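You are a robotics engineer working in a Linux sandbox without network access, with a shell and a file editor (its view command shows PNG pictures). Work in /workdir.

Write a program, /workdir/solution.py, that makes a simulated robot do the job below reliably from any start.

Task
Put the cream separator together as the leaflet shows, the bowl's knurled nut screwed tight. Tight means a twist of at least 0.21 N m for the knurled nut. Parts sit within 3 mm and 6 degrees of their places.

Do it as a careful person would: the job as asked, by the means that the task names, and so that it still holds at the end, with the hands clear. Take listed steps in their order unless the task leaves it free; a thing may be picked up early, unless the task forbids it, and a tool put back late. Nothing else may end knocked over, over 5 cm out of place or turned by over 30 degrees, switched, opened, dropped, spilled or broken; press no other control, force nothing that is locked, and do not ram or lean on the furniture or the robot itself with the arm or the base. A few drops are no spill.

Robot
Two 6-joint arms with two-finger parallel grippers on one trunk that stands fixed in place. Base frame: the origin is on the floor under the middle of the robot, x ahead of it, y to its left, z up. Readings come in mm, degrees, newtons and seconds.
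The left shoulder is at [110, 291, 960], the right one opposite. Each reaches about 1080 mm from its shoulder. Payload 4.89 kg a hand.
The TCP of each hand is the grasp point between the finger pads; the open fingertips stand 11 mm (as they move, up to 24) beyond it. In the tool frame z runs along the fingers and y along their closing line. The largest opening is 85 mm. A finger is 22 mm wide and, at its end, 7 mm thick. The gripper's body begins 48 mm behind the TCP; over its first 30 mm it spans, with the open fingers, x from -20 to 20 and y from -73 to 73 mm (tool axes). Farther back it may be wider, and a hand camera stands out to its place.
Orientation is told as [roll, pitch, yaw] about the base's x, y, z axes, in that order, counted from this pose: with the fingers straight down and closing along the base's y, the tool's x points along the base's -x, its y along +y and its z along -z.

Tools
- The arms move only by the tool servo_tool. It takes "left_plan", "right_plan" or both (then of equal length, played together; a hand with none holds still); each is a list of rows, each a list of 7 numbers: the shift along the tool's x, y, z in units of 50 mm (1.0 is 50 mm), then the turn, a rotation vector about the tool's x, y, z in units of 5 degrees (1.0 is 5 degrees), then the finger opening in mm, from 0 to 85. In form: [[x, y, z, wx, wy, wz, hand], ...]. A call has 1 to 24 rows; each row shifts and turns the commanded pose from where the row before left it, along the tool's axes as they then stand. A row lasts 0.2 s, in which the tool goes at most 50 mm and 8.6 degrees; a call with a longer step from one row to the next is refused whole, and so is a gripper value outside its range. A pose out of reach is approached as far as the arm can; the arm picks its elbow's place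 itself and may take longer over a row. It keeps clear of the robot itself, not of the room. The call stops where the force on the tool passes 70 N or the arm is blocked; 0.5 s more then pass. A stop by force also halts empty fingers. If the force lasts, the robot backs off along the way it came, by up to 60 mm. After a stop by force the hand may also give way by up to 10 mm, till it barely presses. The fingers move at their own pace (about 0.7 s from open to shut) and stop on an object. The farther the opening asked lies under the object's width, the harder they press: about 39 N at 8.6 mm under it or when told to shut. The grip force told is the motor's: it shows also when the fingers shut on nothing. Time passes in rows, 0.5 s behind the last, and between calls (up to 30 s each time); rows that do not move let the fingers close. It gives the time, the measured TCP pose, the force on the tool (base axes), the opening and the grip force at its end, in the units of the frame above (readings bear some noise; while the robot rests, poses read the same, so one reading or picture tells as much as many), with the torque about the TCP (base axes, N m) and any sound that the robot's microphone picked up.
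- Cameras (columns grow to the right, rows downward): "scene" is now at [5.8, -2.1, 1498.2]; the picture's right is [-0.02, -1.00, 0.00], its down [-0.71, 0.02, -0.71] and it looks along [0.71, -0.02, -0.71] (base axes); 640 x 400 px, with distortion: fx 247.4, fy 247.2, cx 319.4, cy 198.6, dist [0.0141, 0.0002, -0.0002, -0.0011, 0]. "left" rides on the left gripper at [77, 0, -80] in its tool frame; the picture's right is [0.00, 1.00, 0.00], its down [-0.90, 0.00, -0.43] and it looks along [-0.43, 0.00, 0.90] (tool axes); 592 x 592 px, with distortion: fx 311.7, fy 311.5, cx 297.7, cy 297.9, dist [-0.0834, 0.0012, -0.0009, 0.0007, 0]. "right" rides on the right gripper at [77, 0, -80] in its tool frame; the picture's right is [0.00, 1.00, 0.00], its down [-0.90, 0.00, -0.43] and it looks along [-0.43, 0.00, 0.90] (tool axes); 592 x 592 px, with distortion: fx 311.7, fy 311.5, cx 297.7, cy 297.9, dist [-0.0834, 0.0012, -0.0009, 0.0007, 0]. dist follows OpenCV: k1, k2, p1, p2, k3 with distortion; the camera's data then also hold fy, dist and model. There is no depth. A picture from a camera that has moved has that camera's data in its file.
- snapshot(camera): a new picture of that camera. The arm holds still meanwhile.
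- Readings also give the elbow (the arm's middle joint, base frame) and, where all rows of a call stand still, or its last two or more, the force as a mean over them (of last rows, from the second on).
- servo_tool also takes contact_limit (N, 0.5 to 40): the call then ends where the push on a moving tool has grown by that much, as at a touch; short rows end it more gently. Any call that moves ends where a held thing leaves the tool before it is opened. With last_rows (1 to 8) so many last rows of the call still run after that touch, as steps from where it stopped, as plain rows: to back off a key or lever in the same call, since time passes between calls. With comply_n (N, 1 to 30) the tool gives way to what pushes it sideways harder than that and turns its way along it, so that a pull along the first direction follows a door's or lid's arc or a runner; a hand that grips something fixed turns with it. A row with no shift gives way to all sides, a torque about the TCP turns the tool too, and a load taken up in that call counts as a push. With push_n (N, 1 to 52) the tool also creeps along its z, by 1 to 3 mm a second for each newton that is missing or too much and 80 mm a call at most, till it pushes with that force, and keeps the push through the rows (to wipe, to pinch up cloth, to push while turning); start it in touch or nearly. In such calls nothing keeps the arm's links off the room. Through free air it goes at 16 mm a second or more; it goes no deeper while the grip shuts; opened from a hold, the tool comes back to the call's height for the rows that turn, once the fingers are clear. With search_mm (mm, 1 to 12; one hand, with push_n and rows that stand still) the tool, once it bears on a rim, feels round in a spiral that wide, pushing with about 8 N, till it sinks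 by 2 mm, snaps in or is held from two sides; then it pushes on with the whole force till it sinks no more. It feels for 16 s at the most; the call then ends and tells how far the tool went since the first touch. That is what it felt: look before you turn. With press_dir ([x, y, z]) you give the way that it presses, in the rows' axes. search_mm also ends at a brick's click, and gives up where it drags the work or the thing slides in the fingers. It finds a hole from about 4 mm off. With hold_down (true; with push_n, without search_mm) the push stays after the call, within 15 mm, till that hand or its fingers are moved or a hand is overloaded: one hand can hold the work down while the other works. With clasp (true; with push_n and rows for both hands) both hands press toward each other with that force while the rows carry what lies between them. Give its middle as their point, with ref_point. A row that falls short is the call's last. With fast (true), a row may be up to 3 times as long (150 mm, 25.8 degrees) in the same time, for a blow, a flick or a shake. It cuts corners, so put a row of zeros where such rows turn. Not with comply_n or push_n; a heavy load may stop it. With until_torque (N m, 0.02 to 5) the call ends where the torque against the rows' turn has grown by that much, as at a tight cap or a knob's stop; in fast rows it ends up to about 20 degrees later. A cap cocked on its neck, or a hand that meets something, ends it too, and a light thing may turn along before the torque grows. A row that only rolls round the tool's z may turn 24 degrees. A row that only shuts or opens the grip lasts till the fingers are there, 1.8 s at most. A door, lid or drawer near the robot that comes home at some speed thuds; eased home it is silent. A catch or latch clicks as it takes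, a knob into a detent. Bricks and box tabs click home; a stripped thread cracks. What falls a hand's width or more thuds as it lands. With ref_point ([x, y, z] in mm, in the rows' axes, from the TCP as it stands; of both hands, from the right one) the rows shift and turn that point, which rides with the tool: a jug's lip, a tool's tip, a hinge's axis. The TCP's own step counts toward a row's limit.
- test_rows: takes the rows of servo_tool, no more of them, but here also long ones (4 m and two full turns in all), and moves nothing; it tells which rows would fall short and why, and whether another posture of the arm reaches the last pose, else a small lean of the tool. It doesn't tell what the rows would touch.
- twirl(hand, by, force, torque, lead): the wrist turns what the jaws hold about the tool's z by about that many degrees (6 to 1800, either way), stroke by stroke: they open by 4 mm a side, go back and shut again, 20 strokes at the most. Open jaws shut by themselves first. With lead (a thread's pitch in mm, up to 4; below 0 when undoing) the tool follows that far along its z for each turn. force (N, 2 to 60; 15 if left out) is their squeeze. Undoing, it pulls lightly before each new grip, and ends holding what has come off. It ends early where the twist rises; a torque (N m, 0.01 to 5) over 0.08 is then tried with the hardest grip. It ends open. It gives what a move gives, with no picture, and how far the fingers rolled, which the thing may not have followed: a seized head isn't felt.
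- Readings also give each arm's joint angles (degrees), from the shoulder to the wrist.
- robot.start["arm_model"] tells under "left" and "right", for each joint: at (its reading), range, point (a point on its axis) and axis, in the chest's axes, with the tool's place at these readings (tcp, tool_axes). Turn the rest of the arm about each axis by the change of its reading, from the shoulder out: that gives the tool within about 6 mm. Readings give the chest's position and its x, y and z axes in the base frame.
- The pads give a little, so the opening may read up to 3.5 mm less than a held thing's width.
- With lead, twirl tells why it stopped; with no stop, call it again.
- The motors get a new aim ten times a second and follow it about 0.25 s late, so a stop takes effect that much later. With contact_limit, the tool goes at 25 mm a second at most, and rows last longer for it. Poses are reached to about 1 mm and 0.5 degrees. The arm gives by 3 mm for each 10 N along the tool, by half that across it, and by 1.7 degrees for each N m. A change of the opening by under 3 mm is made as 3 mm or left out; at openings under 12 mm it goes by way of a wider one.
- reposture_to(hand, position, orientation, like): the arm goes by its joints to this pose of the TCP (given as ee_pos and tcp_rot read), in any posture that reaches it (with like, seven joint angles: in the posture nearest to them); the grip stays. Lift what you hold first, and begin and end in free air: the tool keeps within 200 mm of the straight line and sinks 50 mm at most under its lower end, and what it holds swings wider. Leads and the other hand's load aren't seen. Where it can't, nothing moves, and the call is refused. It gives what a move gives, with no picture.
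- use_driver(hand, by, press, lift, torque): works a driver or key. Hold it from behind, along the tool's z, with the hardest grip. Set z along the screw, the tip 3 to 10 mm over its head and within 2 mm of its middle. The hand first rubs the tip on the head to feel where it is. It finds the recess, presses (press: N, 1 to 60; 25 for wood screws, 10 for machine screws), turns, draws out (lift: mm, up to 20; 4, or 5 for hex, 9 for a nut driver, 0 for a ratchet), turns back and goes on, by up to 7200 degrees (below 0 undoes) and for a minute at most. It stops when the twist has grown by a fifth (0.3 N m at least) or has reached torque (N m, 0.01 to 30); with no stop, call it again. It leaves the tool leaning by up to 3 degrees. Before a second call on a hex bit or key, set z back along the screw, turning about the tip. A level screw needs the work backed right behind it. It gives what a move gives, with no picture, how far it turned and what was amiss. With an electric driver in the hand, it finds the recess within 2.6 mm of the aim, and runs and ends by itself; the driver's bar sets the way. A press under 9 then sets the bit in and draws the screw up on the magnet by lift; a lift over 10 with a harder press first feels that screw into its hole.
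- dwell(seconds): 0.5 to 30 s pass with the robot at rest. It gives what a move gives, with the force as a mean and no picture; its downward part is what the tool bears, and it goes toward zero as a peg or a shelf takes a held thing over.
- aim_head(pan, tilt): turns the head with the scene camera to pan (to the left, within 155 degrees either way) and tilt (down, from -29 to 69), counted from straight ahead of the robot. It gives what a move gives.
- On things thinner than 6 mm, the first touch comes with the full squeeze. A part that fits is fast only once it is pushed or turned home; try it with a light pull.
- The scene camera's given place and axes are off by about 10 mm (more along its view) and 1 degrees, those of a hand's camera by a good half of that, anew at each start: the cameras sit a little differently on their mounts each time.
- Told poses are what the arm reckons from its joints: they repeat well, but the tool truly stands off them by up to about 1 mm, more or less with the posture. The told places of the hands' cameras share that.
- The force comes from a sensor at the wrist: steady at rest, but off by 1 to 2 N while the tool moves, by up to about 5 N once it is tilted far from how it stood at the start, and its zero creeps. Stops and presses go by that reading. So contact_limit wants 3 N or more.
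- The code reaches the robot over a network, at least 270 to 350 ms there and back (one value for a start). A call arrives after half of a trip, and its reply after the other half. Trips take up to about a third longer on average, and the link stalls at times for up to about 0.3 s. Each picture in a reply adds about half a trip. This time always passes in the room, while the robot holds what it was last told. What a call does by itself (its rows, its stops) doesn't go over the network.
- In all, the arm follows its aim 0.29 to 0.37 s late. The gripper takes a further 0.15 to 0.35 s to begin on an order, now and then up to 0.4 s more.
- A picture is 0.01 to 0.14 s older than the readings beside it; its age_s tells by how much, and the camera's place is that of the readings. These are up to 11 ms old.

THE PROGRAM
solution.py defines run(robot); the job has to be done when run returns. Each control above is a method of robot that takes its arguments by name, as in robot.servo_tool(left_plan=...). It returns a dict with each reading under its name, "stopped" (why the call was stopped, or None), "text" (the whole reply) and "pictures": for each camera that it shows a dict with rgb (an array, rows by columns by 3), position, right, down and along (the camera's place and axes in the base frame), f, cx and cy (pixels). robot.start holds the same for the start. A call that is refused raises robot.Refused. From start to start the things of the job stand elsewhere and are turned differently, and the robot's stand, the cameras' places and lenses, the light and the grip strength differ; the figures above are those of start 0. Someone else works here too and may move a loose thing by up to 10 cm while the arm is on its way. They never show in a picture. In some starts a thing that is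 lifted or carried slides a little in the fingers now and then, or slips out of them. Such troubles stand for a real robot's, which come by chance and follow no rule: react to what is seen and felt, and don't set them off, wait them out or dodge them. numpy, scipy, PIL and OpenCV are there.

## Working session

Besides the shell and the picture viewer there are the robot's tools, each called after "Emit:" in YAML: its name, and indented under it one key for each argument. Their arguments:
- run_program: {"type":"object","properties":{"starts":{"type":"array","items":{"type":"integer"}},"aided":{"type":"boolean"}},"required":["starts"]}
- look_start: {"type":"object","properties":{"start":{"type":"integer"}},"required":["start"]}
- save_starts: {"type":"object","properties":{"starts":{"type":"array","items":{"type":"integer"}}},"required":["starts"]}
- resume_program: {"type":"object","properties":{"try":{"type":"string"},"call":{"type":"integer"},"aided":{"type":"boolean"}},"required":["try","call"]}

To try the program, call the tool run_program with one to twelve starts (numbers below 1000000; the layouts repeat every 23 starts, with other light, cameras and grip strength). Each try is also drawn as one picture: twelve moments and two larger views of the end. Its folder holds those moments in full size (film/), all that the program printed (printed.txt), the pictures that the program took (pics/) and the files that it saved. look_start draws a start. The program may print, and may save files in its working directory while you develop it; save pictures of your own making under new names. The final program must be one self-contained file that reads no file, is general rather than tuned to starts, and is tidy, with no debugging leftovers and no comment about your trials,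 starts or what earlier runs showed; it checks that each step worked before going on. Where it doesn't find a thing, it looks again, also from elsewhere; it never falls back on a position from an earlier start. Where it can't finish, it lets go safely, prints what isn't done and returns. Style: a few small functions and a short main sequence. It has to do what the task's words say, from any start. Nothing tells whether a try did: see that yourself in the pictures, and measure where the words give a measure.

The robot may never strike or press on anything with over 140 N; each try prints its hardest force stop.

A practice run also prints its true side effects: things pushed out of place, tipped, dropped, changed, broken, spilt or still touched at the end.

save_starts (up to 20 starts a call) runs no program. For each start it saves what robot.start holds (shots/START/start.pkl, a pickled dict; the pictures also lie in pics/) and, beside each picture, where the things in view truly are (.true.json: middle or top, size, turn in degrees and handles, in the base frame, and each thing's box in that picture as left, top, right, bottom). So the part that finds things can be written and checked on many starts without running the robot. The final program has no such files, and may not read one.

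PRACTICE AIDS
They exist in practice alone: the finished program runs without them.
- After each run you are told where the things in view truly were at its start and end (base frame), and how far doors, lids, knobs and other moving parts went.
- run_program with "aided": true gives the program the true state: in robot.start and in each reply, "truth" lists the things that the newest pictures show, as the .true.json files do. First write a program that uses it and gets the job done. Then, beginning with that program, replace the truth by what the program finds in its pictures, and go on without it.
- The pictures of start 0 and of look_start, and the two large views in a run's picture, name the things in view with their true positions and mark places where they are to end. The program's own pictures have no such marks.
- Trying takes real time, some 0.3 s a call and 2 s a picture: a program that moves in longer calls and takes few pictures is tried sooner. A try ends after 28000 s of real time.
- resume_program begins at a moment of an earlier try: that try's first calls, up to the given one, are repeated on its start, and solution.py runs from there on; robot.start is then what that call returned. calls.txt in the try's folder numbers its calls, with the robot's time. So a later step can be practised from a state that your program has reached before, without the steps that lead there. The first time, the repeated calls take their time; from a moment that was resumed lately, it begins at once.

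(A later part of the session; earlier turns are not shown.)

```bash
cd /workdir; cat src/60_work.py src/90_main.py
```

```text
# ---------------------------------------------------------------- moving a part

def clear_height(arm, bench, pose):
    """How low the hand may come down over a pose with the arm, itself and its load still over everything."""
    load, z = hull(arm.opening), CEILING
    if arm.hold:
        load = np.vstack([load, Thing(arm.hold.thing.shape, arm.hold.held).skin])
    while z > pose.p[2]:
        over = arm.reachable(pose.at_height(z))
        links = (arm.links(over)[:, None] + circle(45, -40, 6)).reshape(-1, 3)
        room = bench.headroom(np.vstack([over.apply(load), links]))
        if room < 3:
            return z + min(-room, 50)
        z -= min(room, 50)
    return pose.p[2]


def clear_over(arm, bench, pose):
    return arm.reachable(pose.at_height(clear_height(arm, bench, pose)))


def travel(arm, bench, goal):
    """Goes up, across and down to the goal, as high as is needed to pass over everything."""
    places, way = [arm.pose] + arm.line(arm.pose, goal, 40), []
    heights = [clear_height(arm, bench, pose) for pose in places]
    levels = np.maximum(heights[:-1], heights[1:])
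    levels = np.minimum(np.maximum.accumulate(levels), np.maximum.accumulate(levels[::-1])[::-1])
    for pose, start, end in zip(places, [arm.pose.p[2], *levels], [*levels, heights[-1]]):
        way += arm.column(pose, start, end)
    if not arm.follow(way):
        raise Trouble("the hand lost its load or did not get through")
    descent = arm.column(goal, arm.pose.p[2], goal.p[2]) + [goal]
    if arm.pose.p[2] > goal.p[2] + 3 and not arm.follow(descent, contact_limit=10):
        raise Trouble("the hand lost its load or met something on its way down")


def spot(arm, bench, thing):
    """Takes a close look at a thing; true if it stands as it was thought to."""
    view, before, level = arm.look(), copy(thing), thing.pose.p[2]
    seen = bench.refit(view, thing)
    if seen.worth < 0.6:
        for other in search(view, thing.shape, thing.middle, 15, level, 1):
            pose = other.pose if thing.shape is PEG else Pose(other.pose.at_height(level).p, thing.pose.R)
            seen = best_of([seen, bench.refit(view, Thing(thing.shape, pose), but=thing)])
    log('spot', thing.shape.name, seen.pose.p, seen.pose.p - thing.pose.p, round(seen.match, 2), round(seen.colour, 2), round(seen.share, 2)) #DBG
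    if seen.worth < 0.4:
        bench.forget(thing)
        return False
    thing.pose = seen.pose
    bench.align([view], thing)
    return np.linalg.norm(thing.skin - before.skin, axis=1).max() < 8


def check_hold(plan):
    """Makes sure that the part is still in the hand and notes how it sits there; returns the picture."""
    arm, (shape, pose) = plan.arm, plan.carried
    if not plan.gripped:
        raise Trouble(f"the {shape.name} is not in the hand")
    view, pads = arm.look(), arm.pose @ upright(0, 0, fingertip(plan.grip.width) - plan.grip.depth)
    freedom = ((4, 1, 6), (8, 12, 6)) if plan.grip.offset else ((4, 0.3, 6), (0.5, 12, 0.5))
    seen = hunt(view, shape, pose, *freedom, frame=pads)
    log('hold', shape.name, seen.pose.p - pose.p, turn_vector(seen.pose.R @ pose.R.T), round(seen.match, 2), round(seen.colour, 2), round(seen.share, 2)) #DBG
    if seen.share and seen.match < 0.3:
        raise Trouble(f"the {shape.name} is not seen in the hand")
    plan.held = arm.pose.inverse() @ (Pose(seen.pose.p, pose.R) if shape is SEAL else seen.pose)
    return view


def take(plan, tool):
    """Closes the fingers on the planned thing and lifts it; for a flat one, they first press on the ground."""
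    arm, thing, grip = plan.arm, plan.thing, plan.grip
    arm.settle(tool)
    if grip.press:
        arm.move(tool.shifted(-8 * UP), step=1.0, contact_limit=3)
        arm.send([[0] * 6] * 4, push_n=grip.press, press_dir=(-arm.pose.R[2]).tolist())
    arm.grip(grip.width - 12)
    held = arm.pose.inverse() @ thing.pose
    plan.held = held.shifted([0, plan.held.p[1] - held.p[1], 0])
    arm.hold = plan
    arm.move(arm.pose.shifted((30 + 0.4 * grip.press) * UP), step=6.0)
    if arm.reply["stopped"] or not plan.gripped:
        raise Trouble(f"the {thing.shape.name} did not come up")
    if not thing.fallen:
        check_hold(plan)


def hover(arm, bench, tool, rise):
    """The lowest pose, at least rise mm over the tool's, in which the wide open hand is clear of everything."""
    poses = [arm.reachable(tool.shifted(z * UP)) for z in np.arange(rise, 300, 10)]
    return next((pose for pose in poses if bench.clearance(pose.apply(hull(85))) > 8), poses[0])


def pick(arms, bench, plan):
    """Takes the planned thing; false if it turns out to stand elsewhere."""
    arm, thing, grip = plan.arm, plan.thing, plan.grip
    log('plan', thing.shape.name, arm.side, round(thing.tilt), *arm.yaw_and_lean(plan.tool(thing.pose)), '->', *arm.yaw_and_lean(plan.tool(plan.goal)), plan.goal.p, round(Thing(thing.shape, plan.goal).tilt), 'cost', round(plan.cost), grip.width) #DBG
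    park(arms[arm is arms[0]])
    tool = plan.tool(thing.pose)
    rise = max(thing.skin[:, 2].max() - tool.apply(hull(grip.width))[:, 2].min(), 0) + 8
    arm.opening = 85.0
    travel(arm, bench, hover(arm, bench, tool, rise + 20))
    if not thing.fallen and not spot(arm, bench, thing):
        return False
    tool = plan.tool(thing.pose)
    bench.forget(thing)
    bench.tried.append((arm, tool.R))
    arm.grip(grip.width + grip.play)
    ahead = tool @ upright(0, 0, -35) if thing.fallen else tool.shifted(rise * UP)
    if not arm.move(ahead, tool, step=5.0, contact_limit=5):
        raise Trouble(f"the fingers met something on the way to the {thing.shape.name}")
    take(plan, tool)
    return True


def release(plan, top):
    """Lets go and rises until the fingertips are over this height."""
    arm = plan.arm
    arm.grip(plan.grip.width + plan.grip.play)
    arm.hold = None
    rise = max(top - arm.pose.apply(hull(arm.opening))[:, 2].min(), 0)
    if not arm.move(arm.reachable(arm.pose.shifted((rise + 3) * UP)), step=10.0):
        raise Trouble(f"the hand did not come away from the {plan.thing.shape.name}")
    arm.opening = 85.0
    arm.roam(arm.pose.shifted(30 * UP))
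    arm.grip(85)


def lay_down(bench, plan):
    """Sets the held thing down at the plan's goal; if that is askew, it has to be looked for again."""
    arm, thing = plan.arm, Thing(plan.thing.shape, plan.goal)
    bench.used.append(plan.goal.p)
    travel(arm, bench, arm.reachable(plan.tool(plan.goal).shifted(30 * UP)))
    if not plan.thing.fallen:
        with suppress(Trouble):
            check_hold(plan)
    arm.move(*(plan.tool(plan.goal).shifted(rise * UP) for rise in (22, -4)), step=2.0, contact_limit=3)
    if arm.pose.p[2] > plan.tool(plan.goal).p[2] + 12:
        raise Trouble(f"something is in the way of the {thing.shape.name}")
    bench.loose.append(thing)
    if plan.thing.fallen:
        bench.forget(thing)
    release(plan, thing.skin[:, 2].max())


def nudge(arms, bench, thing):
    """Pushes a thing that cannot be taken where it lies; it then has to be looked for again."""
    arm, stroke = plan_nudge(arms, bench, thing)
    if arm is None:
        bench.forget(thing)
        raise Trouble(f"there is no way to take the {thing.shape.name}")
    log('nudge', thing.shape.name, arm.side, *arm.yaw_and_lean(stroke[0]), stroke[0].p, stroke[-1].p) #DBG
    park(arms[arm is arms[0]])
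    arm.opening = 0.0
    travel(arm, bench, hover(arm, bench, stroke[0], 50))
    bench.forget(thing)
    bench.tried.append((arm, stroke[0].R))
    arm.move(stroke[0].shifted(25 * UP), stroke[0], step=4.0, contact_limit=4)
    if arm.pose.p[2] < stroke[0].p[2] + 12:
        arm.move(stroke[-1].at_height(arm.pose.p[2] + 1), step=4.0, contact_limit=8)
    arm.move(arm.reachable(arm.pose.shifted(60 * UP + 4 * unit(stroke[0].p - stroke[-1].p))), step=10.0)


def aim(bench, plan, seat):
    """Looks at the held part and at what guides it; returns the tool's pose with the part on its seat."""
    view, guide = check_hold(plan), bench.seated(seat.guide)
    seen = fit([view], *guide, (1, 1, 0), screens=[plan.carried] + [t for t in bench.stack if t is not guide])
    log('  guide', guide.shape.name, seen.pose.p - guide.pose.p, round(seen.match, 2), round(seen.share, 2)) #DBG
    centre = seen.pose.p if seen.worth > 0.55 else guide.pose.p
    if seat.guide is not HOUSING and seat.shape is not PEG:
        centre = (centre + bench.housing.pose.p) / 2
    return plan.tool(Pose(np.r_[centre[:2], seat.height], plan.goal.R))


def insert(bench, plan, seat):
    """Lowers the held part until it is home, or as far as the fingers may go."""
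    arm, above = plan.arm, seat.entry - seat.height
    floor = {SEAL: FLANGE if plan.grip.roll else FLANGE + 7, DISC: max(FLANGE, seat.height)}.get(seat.shape, TABLE)
    travel(arm, bench, plan.tool(plan.goal).shifted((above + 10) * UP))
    for attempt in range(4):
        home = aim(bench, plan, seat)
        short = max(floor - home.apply(hull(plan.grip.width))[:, 2].min(), -4)
        deep = home.p[2] + max(short, 0) + (5 if seat.shape is PEG else 2)
        arm.settle(home.shifted((above + 4) * UP))
        if short >= above - 30 or arm.move(home.shifted((max(short, 0) + 8) * UP), step=4.0, contact_limit=5):
            arm.move(home.shifted(short * UP), step=1.5, contact_limit=4)
        if arm.pose.p[2] > deep and attempt and plan.gripped:
            arm.send([[0] * 6] * 3, push_n=6, search_mm=3, press_dir=(-arm.pose.R[2]).tolist())
            arm.move(arm.pose.at_height(home.p[2] + short), step=1.5, contact_limit=4)
        log('put', seat.shape.name, plan.carried.pose.p, 'over seat', round(arm.pose.p[2] - home.p[2], 1), 'short', round(short, 1), arm.force) #DBG
        if not plan.gripped or arm.pose.p[2] <= deep:
            return
        arm.move(arm.pose.at_height(home.p[2] + above + 8), step=6.0)
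    raise Trouble(f"the {seat.shape.name} does not go in")


def sits(bench, thing, seat):
    """Whether a thing is where its seat is; a spout may still be turned a little."""
    goals = bench.goals(seat)
    turned = min(angle_between(thing.pose.R[:, 0], goal.R[:, 0]) for goal in goals)
    placed = apart(thing.pose.p, goals[0].p) < 2.5 and -6 < thing.pose.p[2] - seat.height < 3
    most_tilt, most_turn = (2.2, 4) if thing.shape is PEG else (4.5, 15)
    return placed and thing.tilt < most_tilt and turned < most_turn


def over_seat(arm, bench, seat, yaw):
    """A pose from which the hand's camera sees a seat."""
    place = bench.goals(seat)[0].p + (seat.shape.height + 50) * UP
    return clear_over(arm, bench, Pose(place, tool_axes(arm.bearing(place) + yaw)))


def check_seated(arm, bench, seat, goal):
    """Looks at how the part sits, from more sides if in doubt or if it is the peg, and enters it as seated."""
    shape, views = seat.shape, []
    screens = [thing for thing in bench.stack if thing.shape in (BASE, CHAMBER, TANK)]
    for yaw in (0, 80, -80):
        views.append(view_from(arm, over_seat(arm, bench, seat, yaw)) if yaw else arm.look())
        seen = best_of(fit(views, shape, goal.shifted(z * UP), (1, 1, 3), (2, 2, 3), screens) for z in (0, 3, 6, -3))
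        log('sits', shape.name, seen.pose.p - goal.p, turn_vector(seen.pose.R @ goal.R.T), round(seen.match, 2), round(seen.colour, 2), round(seen.share, 2)) #DBG
        if (yaw or shape is not PEG) and seen.worth > 0.3 and sits(bench, Thing(shape, seen.pose), seat):
            bench.stack.append(Thing(shape, Pose(seen.pose.at_height(seat.height).p, goal.R)))
            return True
    bench.last_seen[shape] = goal.p
    if seen.worth > 0.5:
        bench.enter(views, Thing(shape, seen.pose))
    raise Trouble(f"the {shape.name} does not sit right")


def on_pipe(seat, goal, yaw):
    """The tool's pose on a seated spout's pipe that points this way; it leans outward, away from the tank."""
    return upright(*goal.p, yaw) @ PIPE_GRIP.tool(180, 20).shifted(PIPES[seat.shape][5])


def turn_pipe(arm, seat, goal, yaw):
    """Takes a spout by its pipe and turns it to its goal."""
    way = [on_pipe(seat, goal, angle) for angle in np.linspace(yaw, heading(goal.R[:, 0]), 6)]
    arm.grip(PIPE_GRIP.width + PIPE_GRIP.play)
    if not arm.move(way[0] @ upright(0, 0, -50), way[0], step=5.0, contact_limit=5):
        raise Trouble(f"the fingers met something on the way to the pipe of the {seat.shape.name}")
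    arm.grip(PIPE_GRIP.width - 4)
    arm.move(*way, step=3.0, contact_limit=8)
    arm.grip(PIPE_GRIP.width + PIPE_GRIP.play)
    arm.move(arm.pose @ upright(0, 0, -70), step=10.0)


def see_pipe(arm, bench, seat, yaw):
    """Looks at a seated spout from about where its pipe should be; returns which way the pipe points."""
    spout, goal = bench.seated(seat.shape), bench.goals(seat)[0]
    for aside, back in ((0, 70), (-25, 120), (25, 120)):
        arm.opening = 85.0
        travel(arm, bench, arm.reachable(on_pipe(seat, goal, yaw + aside) @ upright(0, 0, -back)))
        if bench.align([arm.look()], spout):
            return heading(spout.pose.R[:, 0])
    raise Trouble(f"the pipe of the {seat.shape.name} is not seen")


def true_pipe(arms, bench, seat):
    """True if a seated spout's pipe is seen to point its way; if not, it is turned, or listed to be fitted anew."""
    goal, top = bench.goals(seat)[0], bench.stack[-1]
    due = heading(goal.R[:, 0])
    arm, other = arms if due > 0 else arms[::-1]
    park(other)
    error = wrap(see_pipe(arm, bench, seat, due) - due)
    if abs(error) < (3.5 if top.shape is PEG else 2):
        return True
    if top.shape is not seat.shape or sits(bench, top, seat):
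        turn_pipe(arm, seat, goal, due + error)
    if top.shape is PEG or top.shape is seat.shape and not sits(bench, top, seat):
        bench.loose.append(bench.stack.pop())
    return False


# ---------------------------------------------------------------- the nut

def hold_bowl(arm, bench):
    """Takes the bowl from the side, so that it cannot spin with the nut."""
    foot, table = bench.seated(BASE).pose.p, copy(bench)
    table.stack = []
    ways = [(abs(lean - 58) + abs(yaw) / 3, BOWL_GRIP.tool(arm.bearing(foot) + yaw, lean).shifted(foot))
            for lean, yaw in product((52, 58, 64), range(-60, 61, 10))]
    tool = min(ways, key=lambda way: way[0] + strain(arm, way[1], 0) + crowding(arm, table, way[1], 85, None))[1]
    log('tighten', arm.side, *arm.yaw_and_lean(tool)) #DBG
    arm.opening = 85.0
    travel(arm, bench, tool @ upright(0, 0, -65))
    if not arm.move(tool, step=5.0, contact_limit=5):
        raise Trouble("the hand cannot get at the bowl")
    arm.settle(tool)
    arm.grip(BOWL_GRIP.width - 12)
    if abs(arm.width - BOWL_GRIP.width) > 4:
        raise Trouble("the bowl is not in the hand")


def screw_nut(arm, bench):
    """Turns the nut until the wrist feels it tight and the camera sees it down on the hood."""
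    def on_nut():
        return Pose(nut.pose.p + (3 + fingertip(GRIPS[NUT].width)) * UP, tool_axes(arm.bearing(nut.pose.p)))

    nut, stiff = bench.seated(NUT), False
    for _ in range(8):
        arm.opening = 85.0
        travel(arm, bench, on_nut().shifted(35 * UP))
        view = arm.look()
        seen = best_of(fit([view], NUT, nut.pose.shifted(z * UP), (1, 1, 3), (2, 2, 0)) for z in range(-3, 5))
        log('nut', seen.pose.p, turn_vector(seen.pose.R @ nut.pose.R.T), round(seen.match, 2), round(seen.worth, 2), stiff) #DBG
        nut.pose = upright(*seen.pose.p) if seen.worth > 0.4 else nut.pose
        if stiff and nut.pose.p[2] < NUT_DOWN:
            return
        arm.grip(GRIPS[NUT].width + 16)
        arm.move(on_nut(), step=5.0, contact_limit=6)
        arm.settle(on_nut())
        height = arm.pose.p[2]
        if stiff:
            arm.read(arm.robot.twirl(hand=arm.side, by=-120, lead=-PITCH, force=40))
        arm.read(arm.robot.twirl(hand=arm.side, by=840, lead=PITCH, torque=TWIST))
        stiff = "torque" in (arm.reply["stopped"] or "")
        nut.pose = nut.pose.shifted(min(arm.pose.p[2] - height, 0) * UP)
        arm.opening = GRIPS[NUT].width + 20
        arm.move(arm.pose.shifted(20 * UP), step=10.0)
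    raise Trouble("the nut does not come tight")


def tighten(arms, bench):
    """One hand holds the bowl while the other screws the nut down."""
    turner, holder = sorted(arms, key=lambda arm: apart(arm.base, bench.housing.pose.p))
    park(turner)
    try:
        hold_bowl(holder, bench)
        screw_nut(turner, bench)
    finally:
        park(turner)
        holder.grip(85)
        holder.move(holder.pose @ upright(0, 0, -65), step=10.0)
        holder.move((holder.pose @ upright(0, 0, -40)).shifted(40 * UP))
    return True


# ---------------------------------------------------------------- finding what is missing

def views_round(arms, bench, shape, place):
    """Views of a place from three sides, from high enough to pass over the part that may lie there."""
    arm, other = arms if place[1] > bench.housing.pose.p[1] else arms[::-1]
    park(other)
    arm.opening, views = 85.0, []
    for yaw in (-100, 0, 100):
        axes = tool_axes(arm.bearing(place) + yaw + 25 * np.sin(bench.searches), 15)
        pose = clear_over(arm, bench, Pose(np.r_[place[:2], TABLE + 25] - 80 * axes[:, 2], axes))
        travel(arm, bench, arm.reachable(pose.shifted((shape.radius + shape.height / 2) * UP)))
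        views.append(arm.look())
    return views


def as_at_rest(thing):
    """A located part, set upright and on the table or the board if it is nearly so."""
    if thing.shape is SEAL and thing.tilt > 90:
        thing.pose = thing.pose @ Pose(SEAL.height * UP, turn([180, 0, 0]))
    if thing.shape is not PEG and not thing.fallen:
        x, y, z = thing.pose.p
        thing.pose = upright(x, y, next((level for level in (TABLE, BOARD) if abs(z - level) < 3.5), z))
    return thing


def look_round(arms, bench, shape, place):
    """Looks for a missing part near a place, however it may lie."""
    for _ in range(2):
        views = views_round(arms, bench, shape, place)
        bench.take_stock(views, [shape], 0.55)
        places = bench.strays(views, shape, place) if bench.missing(shape) else []
        if not places or apart(places[0], place) < 60:
            break
        place = places[0]
    for place in places[:2]:
        seen = locate(views, ALL_ROUND[shape], place, bench.things)
        thing = as_at_rest(Thing(shape, seen.pose))
        log('located', shape.name, thing.middle, round(Thing(shape, seen.pose).tilt), seen.pose.p, round(seen.match, 2), round(seen.colour, 2), round(seen.share, 2)) #DBG
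        known = any(other.shape is shape and apart(other.middle, thing.middle) < 10 for other in bench.things)
        likely = seen.match > (0.33 if seen.colour > 0.4 else 0.45) and seen.colour > 0.15
        if likely and not known and thing.skin[:, 2].min() > TABLE - 6:
            return bench.enter(views, thing)


def review(arms, bench):
    """Looks the whole table over from new places and brings the list of loose parts up to date."""
    views, height = [], max(1060, *(thing.skin[:, 2].max() + 60 for thing in bench.things))
    for arm in arms:
        park(arm, height)
    for arm in arms:
        views += overview(arm, 60 * np.sin(2.4 * bench.searches + 0.5), height)
        park(arm, height)
    bench.searches += 1
    for thing in [thing for thing in bench.loose if not thing.fallen and bench.judge(views, thing, unseen=1) < 0.35]:
        bench.forget(thing)
    bench.take_stock(views)
    return views


def find(arms, bench, shape):
    """Looks for a missing part where it was last seen, then all over the table."""
    if shape in bench.last_seen:
        look_round(arms, bench, shape, bench.last_seen[shape])
    if bench.missing(shape):
        for place in bench.strays(review(arms, bench), shape, bench.last_seen.get(shape, bench.housing.middle))[:3]:
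            if bench.missing(shape):
                look_round(arms, bench, shape, place)


# ---------------------------------------------------------------- the job

def put_back(bench, plan):
    """Lays a held thing where it stood or, if that is no place for it, on a free part of the table."""
    thing = plan.thing
    fresh = thing.pose.p[2] < TABLE + 30 and not thing.fallen and not bench.used
    for place in [thing.pose] * int(fresh) + resting_places(bench, thing):
        for pose in ways_down(thing, place, plan.held):
            if strain(plan.arm, plan.tool(pose), 30) < np.inf and hindrance(plan, bench, pose) < np.inf:
                plan.goal = pose
                return lay_down(bench, plan)
    raise Trouble(f"there is no place for the {thing.shape.name}")


def recover(arms, bench):
    """Frees the hands after a mishap; where an empty hand was stopped, something may have been moved."""
    bumped = any(arm.reply["stopped"] and not arm.hold for arm in arms)
    for arm in arms:
        if arm.hold and arm.width > arm.hold.grip.width - 3.5:
            put_back(bench, arm.hold)
        elif arm.hold:
            bench.last_seen[arm.hold.thing.shape], arm.hold = arm.hold.carried.middle, None
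        if arm.pose.p[2] < 1090:
            arm.move(arm.reachable(arm.pose.shifted(60 * UP)), step=10.0, contact_limit=15)
        arm.grip(85)
    if bumped:
        review(arms, bench)


def shift_aside(arms, bench, thing, seat):
    """Lays a thing where it can be taken for its seat; if the hands cannot get at it, makes room for them."""
    plan = plan_shift(arms, bench, thing, seat) or plan_clearing(arms, bench, thing)
    if plan is None:
        nudge(arms, bench, thing)
    elif pick(arms, bench, plan):
        lay_down(bench, plan)


def make_way(arms, bench, seat):
    """Shifts a part that the tower would put out of reach; true once it stands well."""
    for thing in bench.at_hand(seat.shape):
        return plan_seating(arms, bench.ahead_of(seat), thing, seat) or shift_aside(arms, bench, thing, seat)
    raise Trouble(f"the {seat.shape.name} is not to be found")


def install(arms, bench, seat):
    """One step of the leaflet; true once the part is seen on its seat."""
    things, goal = bench.at_hand(seat.shape), bench.goals(seat)[0]
    for thing in things:
        if sits(bench, thing, seat):
            bench.forget(thing)
    if bench.missing(seat.shape):
        if apart(bench.last_seen.get(seat.shape, 0 * UP), goal.p) > 40:
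            raise Trouble(f"the {seat.shape.name} is not to be found")
        park(arms[0])
        travel(arms[1], bench, over_seat(arms[1], bench, seat, 0))
        return check_seated(arms[1], bench, seat, goal)
    plan = plan_seating(arms, bench, things[0], seat)
    if plan is None:
        return shift_aside(arms, bench, things[0], seat)
    if not pick(arms, bench, plan):
        return False
    insert(bench, plan, seat)
    release(plan, max(seat.entry, seat.height + seat.shape.height))
    return check_seated(plan.arm, bench, seat, plan.goal)


def build_up(arms, bench, seat):
    """A step of the tower; true once the part is seen on its seat, and the pipes are seen to point their ways."""
    if not (bench.seated(seat.shape) or install(arms, bench, seat)):
        return False
    spouts = [spout for spout in TOWER[:2] if bench.seated(spout.shape)]
    return seat.shape in (CHAMBER, FLOAT) or all(true_pipe(arms, bench, spout) for spout in spouts)


def persist(step, arms, bench, *details):
    """Tries a step until it has worked, and frees the hands after each mishap."""
    bench.tried, bench.used, shaken = [], [], False
    for _ in range(12):
        try:
            if shaken:
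                recover(arms, bench)
            shaken = False
            for shape in filter(bench.missing, COUNTS):
                find(arms, bench, shape)
            if step(arms, bench, *details):
                return
        except (Trouble, arms[0].robot.Refused) as trouble:
            print("Mishap:", trouble)
            log('MISHAP', trouble) #DBG
            shaken = True
    raise Trouble("trying again did not help")


def leaflet():
    """The steps of the job, each as its name, its function and what else that takes."""
    steps = [(f"fit the {seat.shape.name}", install, seat) for seat in BOWL] + [("tighten the nut", tighten)]
    steps += [(f"get the {seat.shape.name} within reach", make_way, seat) for seat in TOWER[1:]]
    return steps + [(f"fit the {seat.shape.name}", build_up, seat) for seat in TOWER]


def let_go(arm):
    """Sets down what the hand may still hold, and takes the hand away."""
    with suppress(Trouble, arm.robot.Refused):
        if arm.hold:
            arm.move(arm.pose.at_height(TABLE), step=3.0, contact_limit=4)
            release(arm.hold, arm.pose.p[2] + 30)
        park(arm)


def run(robot):
    arms, steps = [Arm(robot, side) for side in ("left", "right")], leaflet()
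    try:
        bench = survey(arms)
        while steps:
            _, step, *details = steps[0]
            persist(step, arms, bench, *details)
            steps.pop(0)
        print("The separator is put together.")
    except (Trouble, robot.Refused) as trouble:
        print(f"Stopped, as {trouble}. Not done:", ", ".join(name for name, *_ in steps))
    for arm in arms:
        let_go(arm)
```

```bash
cd /workdir; cat src/10_motion.py src/20_shapes.py
```

```text
"""Assembles the cream separator in the order of its leaflet."""
from contextlib import suppress
from copy import copy
from dataclasses import dataclass, replace
from itertools import product

import cv2
import numpy as np
from scipy import ndimage
from scipy.optimize import least_squares
from scipy.spatial.transform import Rotation

TABLE, BOARD, LEAFLET = 740.0, 750.0, 1080.0
UP = np.array([0.0, 0.0, 1.0])
FINGERS_DOWN = np.diag([-1.0, 1.0, -1.0])
CAMERA_IN_TOOL = np.array([77.0, 0.0, -80.0])


class Trouble(Exception):
    """A step did not go as planned."""


# ---------------------------------------------------------------- geometry

def turn(vector):
    """Rotation matrix of a rotation vector in degrees."""
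    return cv2.Rodrigues(np.radians(np.asarray(vector, float)))[0]


def turn_vector(matrix):
    return Rotation.from_matrix(matrix).as_rotvec(degrees=True)


def wrap(degrees):
    return (degrees + 180.0) % 360.0 - 180.0


def heading(vector):
    return np.degrees(np.arctan2(vector[1], vector[0]))


def towards(degrees):
    return np.array([np.cos(np.radians(degrees)), np.sin(np.radians(degrees)), 0.0])


def unit(vectors):
    return vectors / np.maximum(np.linalg.norm(vectors, axis=-1, keepdims=True), 1e-9)


def angle_between(a, b):
    return np.degrees(np.arctan2(np.linalg.norm(np.cross(a, b)), a @ b))


def apart(a, b):
    """The distance between places, seen from above."""
    return np.linalg.norm((np.asarray(a)[..., :2] - np.asarray(b)[..., :2]), axis=-1)


def in_chunks(function, items):
    return np.concatenate([function(some) for some in np.array_split(items, len(items) // 1000 + 1)])


def swing(a, b):
    """The least rotation that takes direction a to direction b."""
    return turn(unit(np.cross(a, b)) * angle_between(a, b))


@dataclass
class Pose:
    p: np.ndarray
    R: np.ndarray

    def __matmul__(self, other):
        return Pose(self.p + self.R @ other.p, self.R @ other.R)

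    def inverse(self):
        return Pose(-self.R.T @ self.p, self.R.T)

    def apply(self, points):
        return np.asarray(points) @ self.R.T + self.p

    def shifted(self, shift):
        return Pose(self.p + shift, self.R)

    def at_height(self, z):
        return self.shifted((z - self.p[2]) * UP)


def upright(x, y, z, yaw=0.0):
    return Pose(np.array([x, y, z], float), turn(yaw * UP))


def tool_axes(yaw, lean=0.0, roll=0.0):
    """Fingers down, their tips swung by lean away from the camera and by roll along the closing line."""
    return turn(yaw * UP) @ turn([roll, 0, 0]) @ turn([0, -lean, 0]) @ FINGERS_DOWN


# ---------------------------------------------------------------- arms

class Arm:
    def __init__(self, robot, side):
        self.robot, self.side = robot, side
        self.sign = 1 if side == "left" else -1
        self.base = np.array([60.0, 420.0 * self.sign, 960.0])
        self.mount, self.green, self.hold = np.zeros(6), None, None
        self.left_limit = 470.0
        self.read(robot.start)
        self.opening = min(self.width, 85.0)

    def read(self, reply):
        angles = Rotation.from_euler("xyz", reply[self.side + "_tcp_rot"], degrees=True)
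        self.pose = Pose(np.array(reply[self.side + "_ee_pos"], float), angles.as_matrix() @ FINGERS_DOWN)
        self.force = np.array(reply[self.side + "_force"], float) #DBG
        self.width = reply[self.side + "_grip_width"]
        self.reply = reply
        return reply

    def bearing(self, point):
        return heading(np.asarray(point)[:2] - self.base[:2])

    def posture(self, pose):
        """The wrist's middle, the way that the arm points, the wrist's link and the forearm's end, from the base."""
        wrist = pose.p - 242 * pose.R[:, 2] - self.base
        ahead = towards(heading(wrist) + self.sign * np.degrees(np.arcsin(134 / max(np.hypot(*wrist[:2]), 135))))
        fingers = pose.R[:, 2]
        link = unit(fingers @ ahead * UP - fingers[2] * ahead)
        end = wrist - 100 * link
        return wrist, ahead, link, end @ ahead * ahead + end[2] * UP

    def sway(self, pose):
        """How many degrees more the fingers may lean out of the arm's plane; outward, the hand nears the forearm."""
        outward = np.degrees(np.arcsin(pose.R[:, 2] @ np.cross(UP, self.posture(pose)[1]) * self.sign))
        return min(49 - outward, 63 + outward)

    def spare(self, pose):
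        """Roughly how many mm the arm has to spare at this pose; below 0 it cannot take it."""
        wrist, _, link, end = self.posture(pose)
        return min(815 - np.linalg.norm(end), 3 * (168 - angle_between(-link, pose.R[:, 0])), 3 * self.sway(pose),
                   np.hypot(*wrist[:2]) - 250, self.left_limit - 8 - self.base[1] - end[1])

    def links(self, pose):
        """Points along the middle of the forearm and the wrist."""
        wrist, ahead, link, end = self.posture(pose)
        along = np.linalg.norm(end) / 2 + 18
        elbow = along * unit(end) + np.sqrt(max(425 ** 2 - along ** 2, 0)) * unit(end @ ahead * UP - end[2] * ahead)
        joints = elbow, end, wrist - 100 * link, wrist
        return self.base + np.vstack([np.linspace(a, b, 8) for a, b in zip(joints, joints[1:])])

    def off_wall(self, pose, margin=0.0):
        """The pose, shifted to the right as far as is needed to keep the forearm off the wall."""
        while (excess := self.base[1] + self.posture(pose)[3][1] + margin - self.left_limit) > 0.5:
            pose = pose.shifted([0, -excess, 0])
        return pose

    def reachable(self, pose):
        """The pose, drawn off the wall, set more upright and drawn in toward the shoulder as far as is needed."""
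        for _ in range(120):
            pose = self.off_wall(pose, 13)
            if self.sway(pose) < 0:
                pose = Pose(pose.p, turn(unit(np.cross(UP, pose.R[:, 2]))) @ pose.R)
            elif np.linalg.norm(self.posture(pose)[3]) > 809:
                pose = pose.shifted(-4 * towards(self.bearing(pose.p)))
            else:
                break
        return pose

    def column(self, pose, start, end):
        """Poses over a place from one height to another, drawn in as far as the arm's reach asks."""
        way = self.line(pose.at_height(start), pose.at_height(end), 42) if abs(end - start) > 15 else []
        return [self.reachable(other) for other in [pose.at_height(start)] + way]

    def yaw_and_lean(self, pose):
        """Splits an orientation into a yaw within the wrist's range and the rest."""
        level = swing(pose.R[:, 2], -UP) @ pose.R
        bearing = self.bearing(pose.p - 242 * pose.R[:, 2])
        yaw = bearing + wrap(heading(-level[:, 0]) - bearing)
        return yaw, turn_vector(turn(-yaw * UP) @ pose.R @ FINGERS_DOWN)

    def line(self, start, end, step):
        """Poses along a straight line, eased at both ends."""
        (yaw0, lean0), (yaw1, lean1) = self.yaw_and_lean(start), self.yaw_and_lean(end)
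        angle = np.hypot(yaw1 - yaw0, np.linalg.norm(lean1 - lean0))
        count = int(np.ceil(max(np.linalg.norm(end.p - start.p) / step, angle / 7.5, 1)))
        shares = np.cumsum([0.5] + [1.0] * (count - 1) + [0.5]) / count if count > 1 else [1.0]
        return [Pose(start.p + s * (end.p - start.p),
                     turn((yaw0 + s * (yaw1 - yaw0)) * UP) @ turn(lean0 + s * (lean1 - lean0)) @ FINGERS_DOWN)
                for s in shares]

    def send(self, rows, **options):
        plan = [[float(v) for v in row] + [float(self.opening)] for row in rows]
        return self.read(self.robot.servo_tool(**{self.side + "_plan": plan}, **options))

    def follow(self, waypoints, **options):
        """Goes along poses that lie close together; false if the hand was stopped or fell short."""
        path = [self.pose]
        for waypoint in map(self.off_wall, waypoints + waypoints[-1:]):
            step = path[-1].inverse() @ waypoint
            parts = int(max(np.linalg.norm(step.p) / 48, np.linalg.norm(turn_vector(step.R)) / 8.3)) + 1
            shares = np.linspace(0, 1, parts + 1)[1:]
            path += [path[-1] @ Pose(step.p * share, turn(turn_vector(step.R) * share)) for share in shares]
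        for first in range(0, len(path) - 1, 24):
            leg = path[first:first + 25]
            steps = [a.inverse() @ b for a, b in zip(leg, leg[1:])]
            self.send([[*(s.p / 50), *(turn_vector(s.R) / 5)] for s in steps], **options)
            if self.reply["stopped"] or np.linalg.norm(self.pose.p - leg[-1].p) > 8:
                return False
        return True

    def move(self, *poses, step=45.0, **options):
        """Goes straight from pose to pose; false if the hand was stopped or fell short."""
        path = [self.pose]
        for pose in poses:
            path += self.line(path[-1], pose, step)
        return self.follow(path[1:], **options)

    def roam(self, *poses):
        """Like move, through free air, and only as far as the arm reaches."""
        path = [self.pose]
        for pose in poses:
            path += self.line(path[-1], pose, 45)
        return self.follow([self.reachable(pose) for pose in path[1:]])

    def settle(self, pose):
        """Goes to a pose nearby and takes out what is left of the error."""
        for share in (1.0, 0.7, 0.7):
            miss = pose.p - self.pose.p
            if np.linalg.norm(miss[:2]) < 0.55 and abs(miss[2]) < 1:
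                break
            if not self.move(pose.shifted((share - 1) * miss), step=10.0, contact_limit=8):
                raise Trouble("the hand has met something")

    def grip(self, opening):
        self.opening = float(np.clip(opening, 0, 85))
        self.send([[0] * 6] * 3)

    def look(self):
        return View(self.robot.snapshot(camera=self.side)["pictures"][self.side], self)


# ---------------------------------------------------------------- the parts

GREEN, GREY, WOOD, GOLD, BLUE, RED, BLACK = range(7)
TINTS = np.array([[0, 0], [0.24, 0.12], [0.52, -0.35], [0.55, -0.9], [-0.25, 0.65], [1.1, 0.05]], np.float32)


def circle(radius, z, count):
    angles = np.arange(count) * 2 * np.pi / count
    return np.c_[radius * np.cos(angles), radius * np.sin(angles), np.full(count, z)]


class Shape:
    """A turned part: its section as (radius, height) corners, and which of them show as edges."""

    def __init__(self, name, section, edges, colour, patches, rest=TABLE):
        self.name, self.colour, self.rest = name, colour, rest
        self.section = np.array(section, float)
        self.radius, self.height = self.section.max(0)
        self.solid = np.zeros((int(self.height * 4) + 2, int(self.radius * 4) + 2), np.uint8)
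        cv2.fillPoly(self.solid, [np.round(self.section * 4).astype(np.int32)], 1)
        underneath = np.maximum.accumulate(self.solid[::-1])[::-1][::2, ::2]
        self.gaps = cv2.distanceTransform(1 - np.pad(underneath, (0, 200)), cv2.DIST_L2, 5) / 2
        self.points = np.vstack([circle(r, z, int(np.clip(2 * r, 24, 90))) for r, z in self.section[edges]])
        self.tangents = unit(np.cross(UP, self.points))
        self.patches = np.vstack([circle(r, z, 12) for r, z in patches])
        self.skin = np.vstack([circle(r, z, 16) for r, z in section] + [np.linspace(0 * UP, self.height * UP, 9)])

    def distance(self, points):
        """Roughly how far points (in the part's frame) are from the part and from the room under it."""
        spots = np.round(2 * np.c_[points[:, 2], apart(points, 0 * UP)]).astype(int)
        return np.maximum(self.gaps[tuple(spots.clip(0, np.array(self.gaps.shape) - 1).T)], -points[:, 2] - 5)

    def outline(self, eye):
        """Points on the edges that this eye may see, and their tangents."""
        return self.points, self.tangents

    def contains(self, points):
        column = np.round(np.hypot(points[..., 0], points[..., 1]) * 4).astype(int)
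        row = np.round(points[..., 2] * 4).astype(int)
        rows, columns = self.solid.shape
        inside = (row >= 0) & (row < rows) & (column < columns)
        return inside & (self.solid[row.clip(0, rows - 1), column.clip(0, columns - 1)] > 0)

    def hides(self, points, eye):
        """Which of these points the part itself hides from the eye (all in its own frame)."""
        depths = np.arange(1.5, 2 * self.radius + self.height, 1.0)[:, None]
        return in_chunks(lambda some: self.contains(some[:, None] + unit(eye - some)[:, None] * depths).any(1), points)


class AllRound(Shape):
    """A part as it shows from any side: with all its corners, and with the lines along its flanks."""

    def __init__(self, shape):
        corners = shape.section
        sides = [(a, b) for a, b in zip(corners, np.roll(corners, -1, 0)) if a[0] + b[0] and np.hypot(*(b - a)) > 6]
        middles = [(a + b) / 2 + 0.4 * unit(b - a)[::-1] * [1, -1] for a, b in sides]
        super().__init__(shape.name, corners, [1], shape.colour, middles)
        distinct = corners[(corners[:, 0] > 0) & (apart(corners, np.roll(corners, -1, 0)) > 1.5)]
        self.points = np.vstack([circle(r, z, int(30 + r / 2)) for r, z in distinct])
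        self.tangents = unit(np.cross(UP, self.points))
        self.flanks = [(a, b) for a, b in sides if b[1] > a[1] + 5]

    def outline(self, eye):
        points, tangents = [self.points], [self.tangents]
        for a, b in self.flanks:
            outward, upward = unit(b - a)
            cosine = (upward * a[0] + outward * (eye[2] - a[1])) / (upward * np.hypot(*eye[:2]) + 1e-6)
            line = np.linspace(a, b, int(np.hypot(*(b - a)) / 2))[1:-1] + 0.4 * np.array([upward, -outward])
            for sign in (-1, 1) if abs(cosine) < 1 else ():
                plane = np.array([towards(heading(eye) + sign * np.degrees(np.arccos(cosine))), UP])
                points.append(line @ plane)
                tangents.append(np.tile(unit(b - a) @ plane, (len(line), 1)))
        return np.vstack(points), np.vstack(tangents)


class Peg(Shape):
    """The tap peg: its tip at the origin, its shaft along z and the long side of its head along x."""
    HEAD, CORE, ROUND, SHAFT = 110 * UP, np.array([15.7, 4.1, 6.9]), 3.0, 5.75

    def __init__(self):
        super().__init__("tap peg", [(0, 0), (6, 0), (6, 100), (20, 100), (20, 120), (0, 120)], [1], RED, [(0, 0)])
        self.patches = np.array([[5.8 * x, 5.8 * y, z] for x, y, _ in circle(1, 0, 8) for z in range(10, 95, 12)])
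        self.skin = np.vstack([self.skin[-9:], self.HEAD + np.array(list(product((-19, 19), (-7, 7), (-10, 10))))])

    def distance(self, points):
        head = np.abs(points - self.HEAD) - self.CORE
        shaft = np.stack([np.hypot(points[..., 0], points[..., 1]) - self.SHAFT, np.abs(points[..., 2] - 55) - 55], -1)
        return np.minimum(*(np.linalg.norm(np.maximum(d, 0), axis=-1) for d in (head, shaft + self.ROUND))) - self.ROUND

    def contains(self, points):
        return self.distance(points) < -0.4

    def outline(self, eye):
        side = unit(np.cross(UP, eye))
        marks = [(sign * self.SHAFT * side + z * UP, UP) for sign in (-1, 1) for z in range(8, 98, 5)]
        down = unit(np.cross(side, eye - 4 * UP))
        down *= -np.sign(down[2])
        end = self.ROUND * (UP + down) + (self.SHAFT - self.ROUND) * unit(down * [1, 1, 0])
        marks += [(end + k * side, side) for k in np.linspace(-1, 1, 5)]
        for axis, half in zip(np.eye(3), self.CORE):
            across = np.cross(axis, unit(eye - self.HEAD))
            across, count = unit(across), int(half * np.linalg.norm(across))
            for normal, share in product((across, -across), np.linspace(-0.85, 0.85, count)):
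                ridge = self.HEAD + np.sign(normal.round(6)) * self.CORE + self.ROUND * normal
                marks.append((ridge + share * half * axis, axis))
        return tuple(np.array(column) for column in zip(*marks))


HOUSING = Shape("housing", [(0, 0), (88, 0), (88, 15), (66.8, 77), (56, 77), (56, 81), (52, 85.8), (11, 85.8),
                            (11, 93), (5, 93), (5, 110), (0, 115)], [3, 5, 6, 8], RED, [(62, 77)])
BASE = Shape("bowl base", [(6.5, 0), (34, 0), (34, 10), (28, 10), (28.1, 11.4), (11.6, 29.2), (8.8, 29.2), (8.8, 80),
                           (5, 83), (0, 83), (0, 22), (5, 22)], [2, 4, 5, 8], GREY, [(20, 21), (31, 10)])
SEAL = Shape("rubber seal", [(29.8, 2), (32, 0), (33.9, 2), (32, 4)], [0, 2], BLACK, [(32, 3.5)], TABLE + 24)
DISC = Shape("cone disc", [(27, 0), (28, 0), (28, 1.7), (12.6, 17.5), (9.6, 17.5), (9.6, 16.2), (12.4, 16.2)],
             [2, 3, 4], GREY, [(21, 9)], TABLE + 22)
TOP_DISC = Shape("necked top disc", [(27, 0), (28, 0), (28, 1.7), (12.5, 17.5), (12.5, 33), (9.7, 33), (9.7, 17)],
                 [2, 3, 4, 5], GOLD, [(21, 9)], TABLE + 22)
HOOD = Shape("bowl hood", [(30, 0), (34, 0), (34, 22.3), (17, 39.6), (17, 57), (9.4, 57), (9.4, 38), (30, 20)],
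             [2, 3, 4, 5], GREY, [(25, 31), (13, 57)])
NUT = Shape("knurled nut", [(9, 0), (15.8, 0), (15.8, 11.3), (8.8, 12.4)], [1, 2, 3], GOLD, [(12.5, 12)])
SKIM = Shape("skim milk spout", [(58.5, 0), (62, 0), (62, 62.7), (58.7, 62.7), (58.5, 36), (23.5, 74), (23.5, 71),
                                 (58.5, 30)], [1, 2, 3, 5], GREY, [(35, 62), (60, 62)])
CREAM = Shape("cream spout", [(58.5, 0), (62, 0), (62, 50), (58.5, 50), (58.5, 12), (22, 33), (20, 32.5), (58.5, 6)],
              [2, 3, 6], GOLD, [(35, 25), (60, 50)])
CHAMBER = Shape("float chamber", [(0, 0), (56, 0), (56, 6), (62, 6), (62, 10.1), (30, 11.8), (29.2, 47.2), (26.8, 47.2),
                                  (26.8, 11), (0, 11)], [4, 5, 6, 7], GREY, [(45, 11.5), (28, 47.3)])
FLOAT = Shape("float", [(0, 0), (23, 0), (23, 11.7), (20.2, 15.6), (6.3, 16), (6.3, 30), (5.1, 32), (0, 32)],
              [2, 3, 6], BLUE, [(15, 16)])
TANK = Shape("milk tank", [(0, 0), (25, 0), (25, 12), (42, 14), (79.5, 42), (87.5, 101), (91, 101), (91, 102.8),
                           (84.7, 102.8), (77, 43), (42.9, 15.8), (0, 15)], [7, 8, 9, 10], GREY,
             [(57, 31), (87.5, 103)])
PEG = Peg()
STAND = Shape("stand", [(0, 0), (12.5, 0), (12.5, 37), (8, 43), (0, 43)], [2], WOOD, [(4, 43)])
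BAR = Shape("piece of the seal's bar", [(0, 0), (11, 0), (11, 24), (0, 24)], [2], WOOD, [(4, 24)])
COUNTS = {TANK: 1, SKIM: 1, CREAM: 1, CHAMBER: 1, FLOAT: 1, HOOD: 1, BASE: 1, TOP_DISC: 1, SEAL: 1, DISC: 6, NUT: 1,
          PEG: 1}
ALL_ROUND = {shape: shape if shape in (SEAL, PEG) else AllRound(shape) for shape in COUNTS}
PIPES = {SKIM: np.linspace([72, 0, 44.5], [136, 0, 38.5], 9), CREAM: np.linspace([72, 0, 19], [136, 0, 13.5], 9)}
PIPE_RADII = np.linspace(10.3, 8.6, 9)


@dataclass(eq=False)
class Seat:
    """A step of the leaflet: the height of the part's foot when home and when it first enters, and its guide."""
    shape: Shape
    height: float
    entry: float
    guide: Shape = HOUSING
    yaws: tuple = tuple(range(0, 360, 10))


BOWL = [Seat(BASE, 833, 855), Seat(SEAL, 843, 916), *(Seat(DISC, 847.7 + 2.9 * i, 916) for i in range(6)),
        Seat(TOP_DISC, 865, 916), Seat(HOOD, 847.3, 916), Seat(NUT, 912.8, 916)]
TOWER = [Seat(SKIM, 817.2, 917, yaws=(90,)), Seat(CREAM, 873.1, 917, SKIM, (-90,)), Seat(CHAMBER, 916, 924, CREAM),
         Seat(FLOAT, 927, 964, CHAMBER), Seat(TANK, 951, 964, CHAMBER), Seat(PEG, 967, 990, TANK, (-90, 90))]
```

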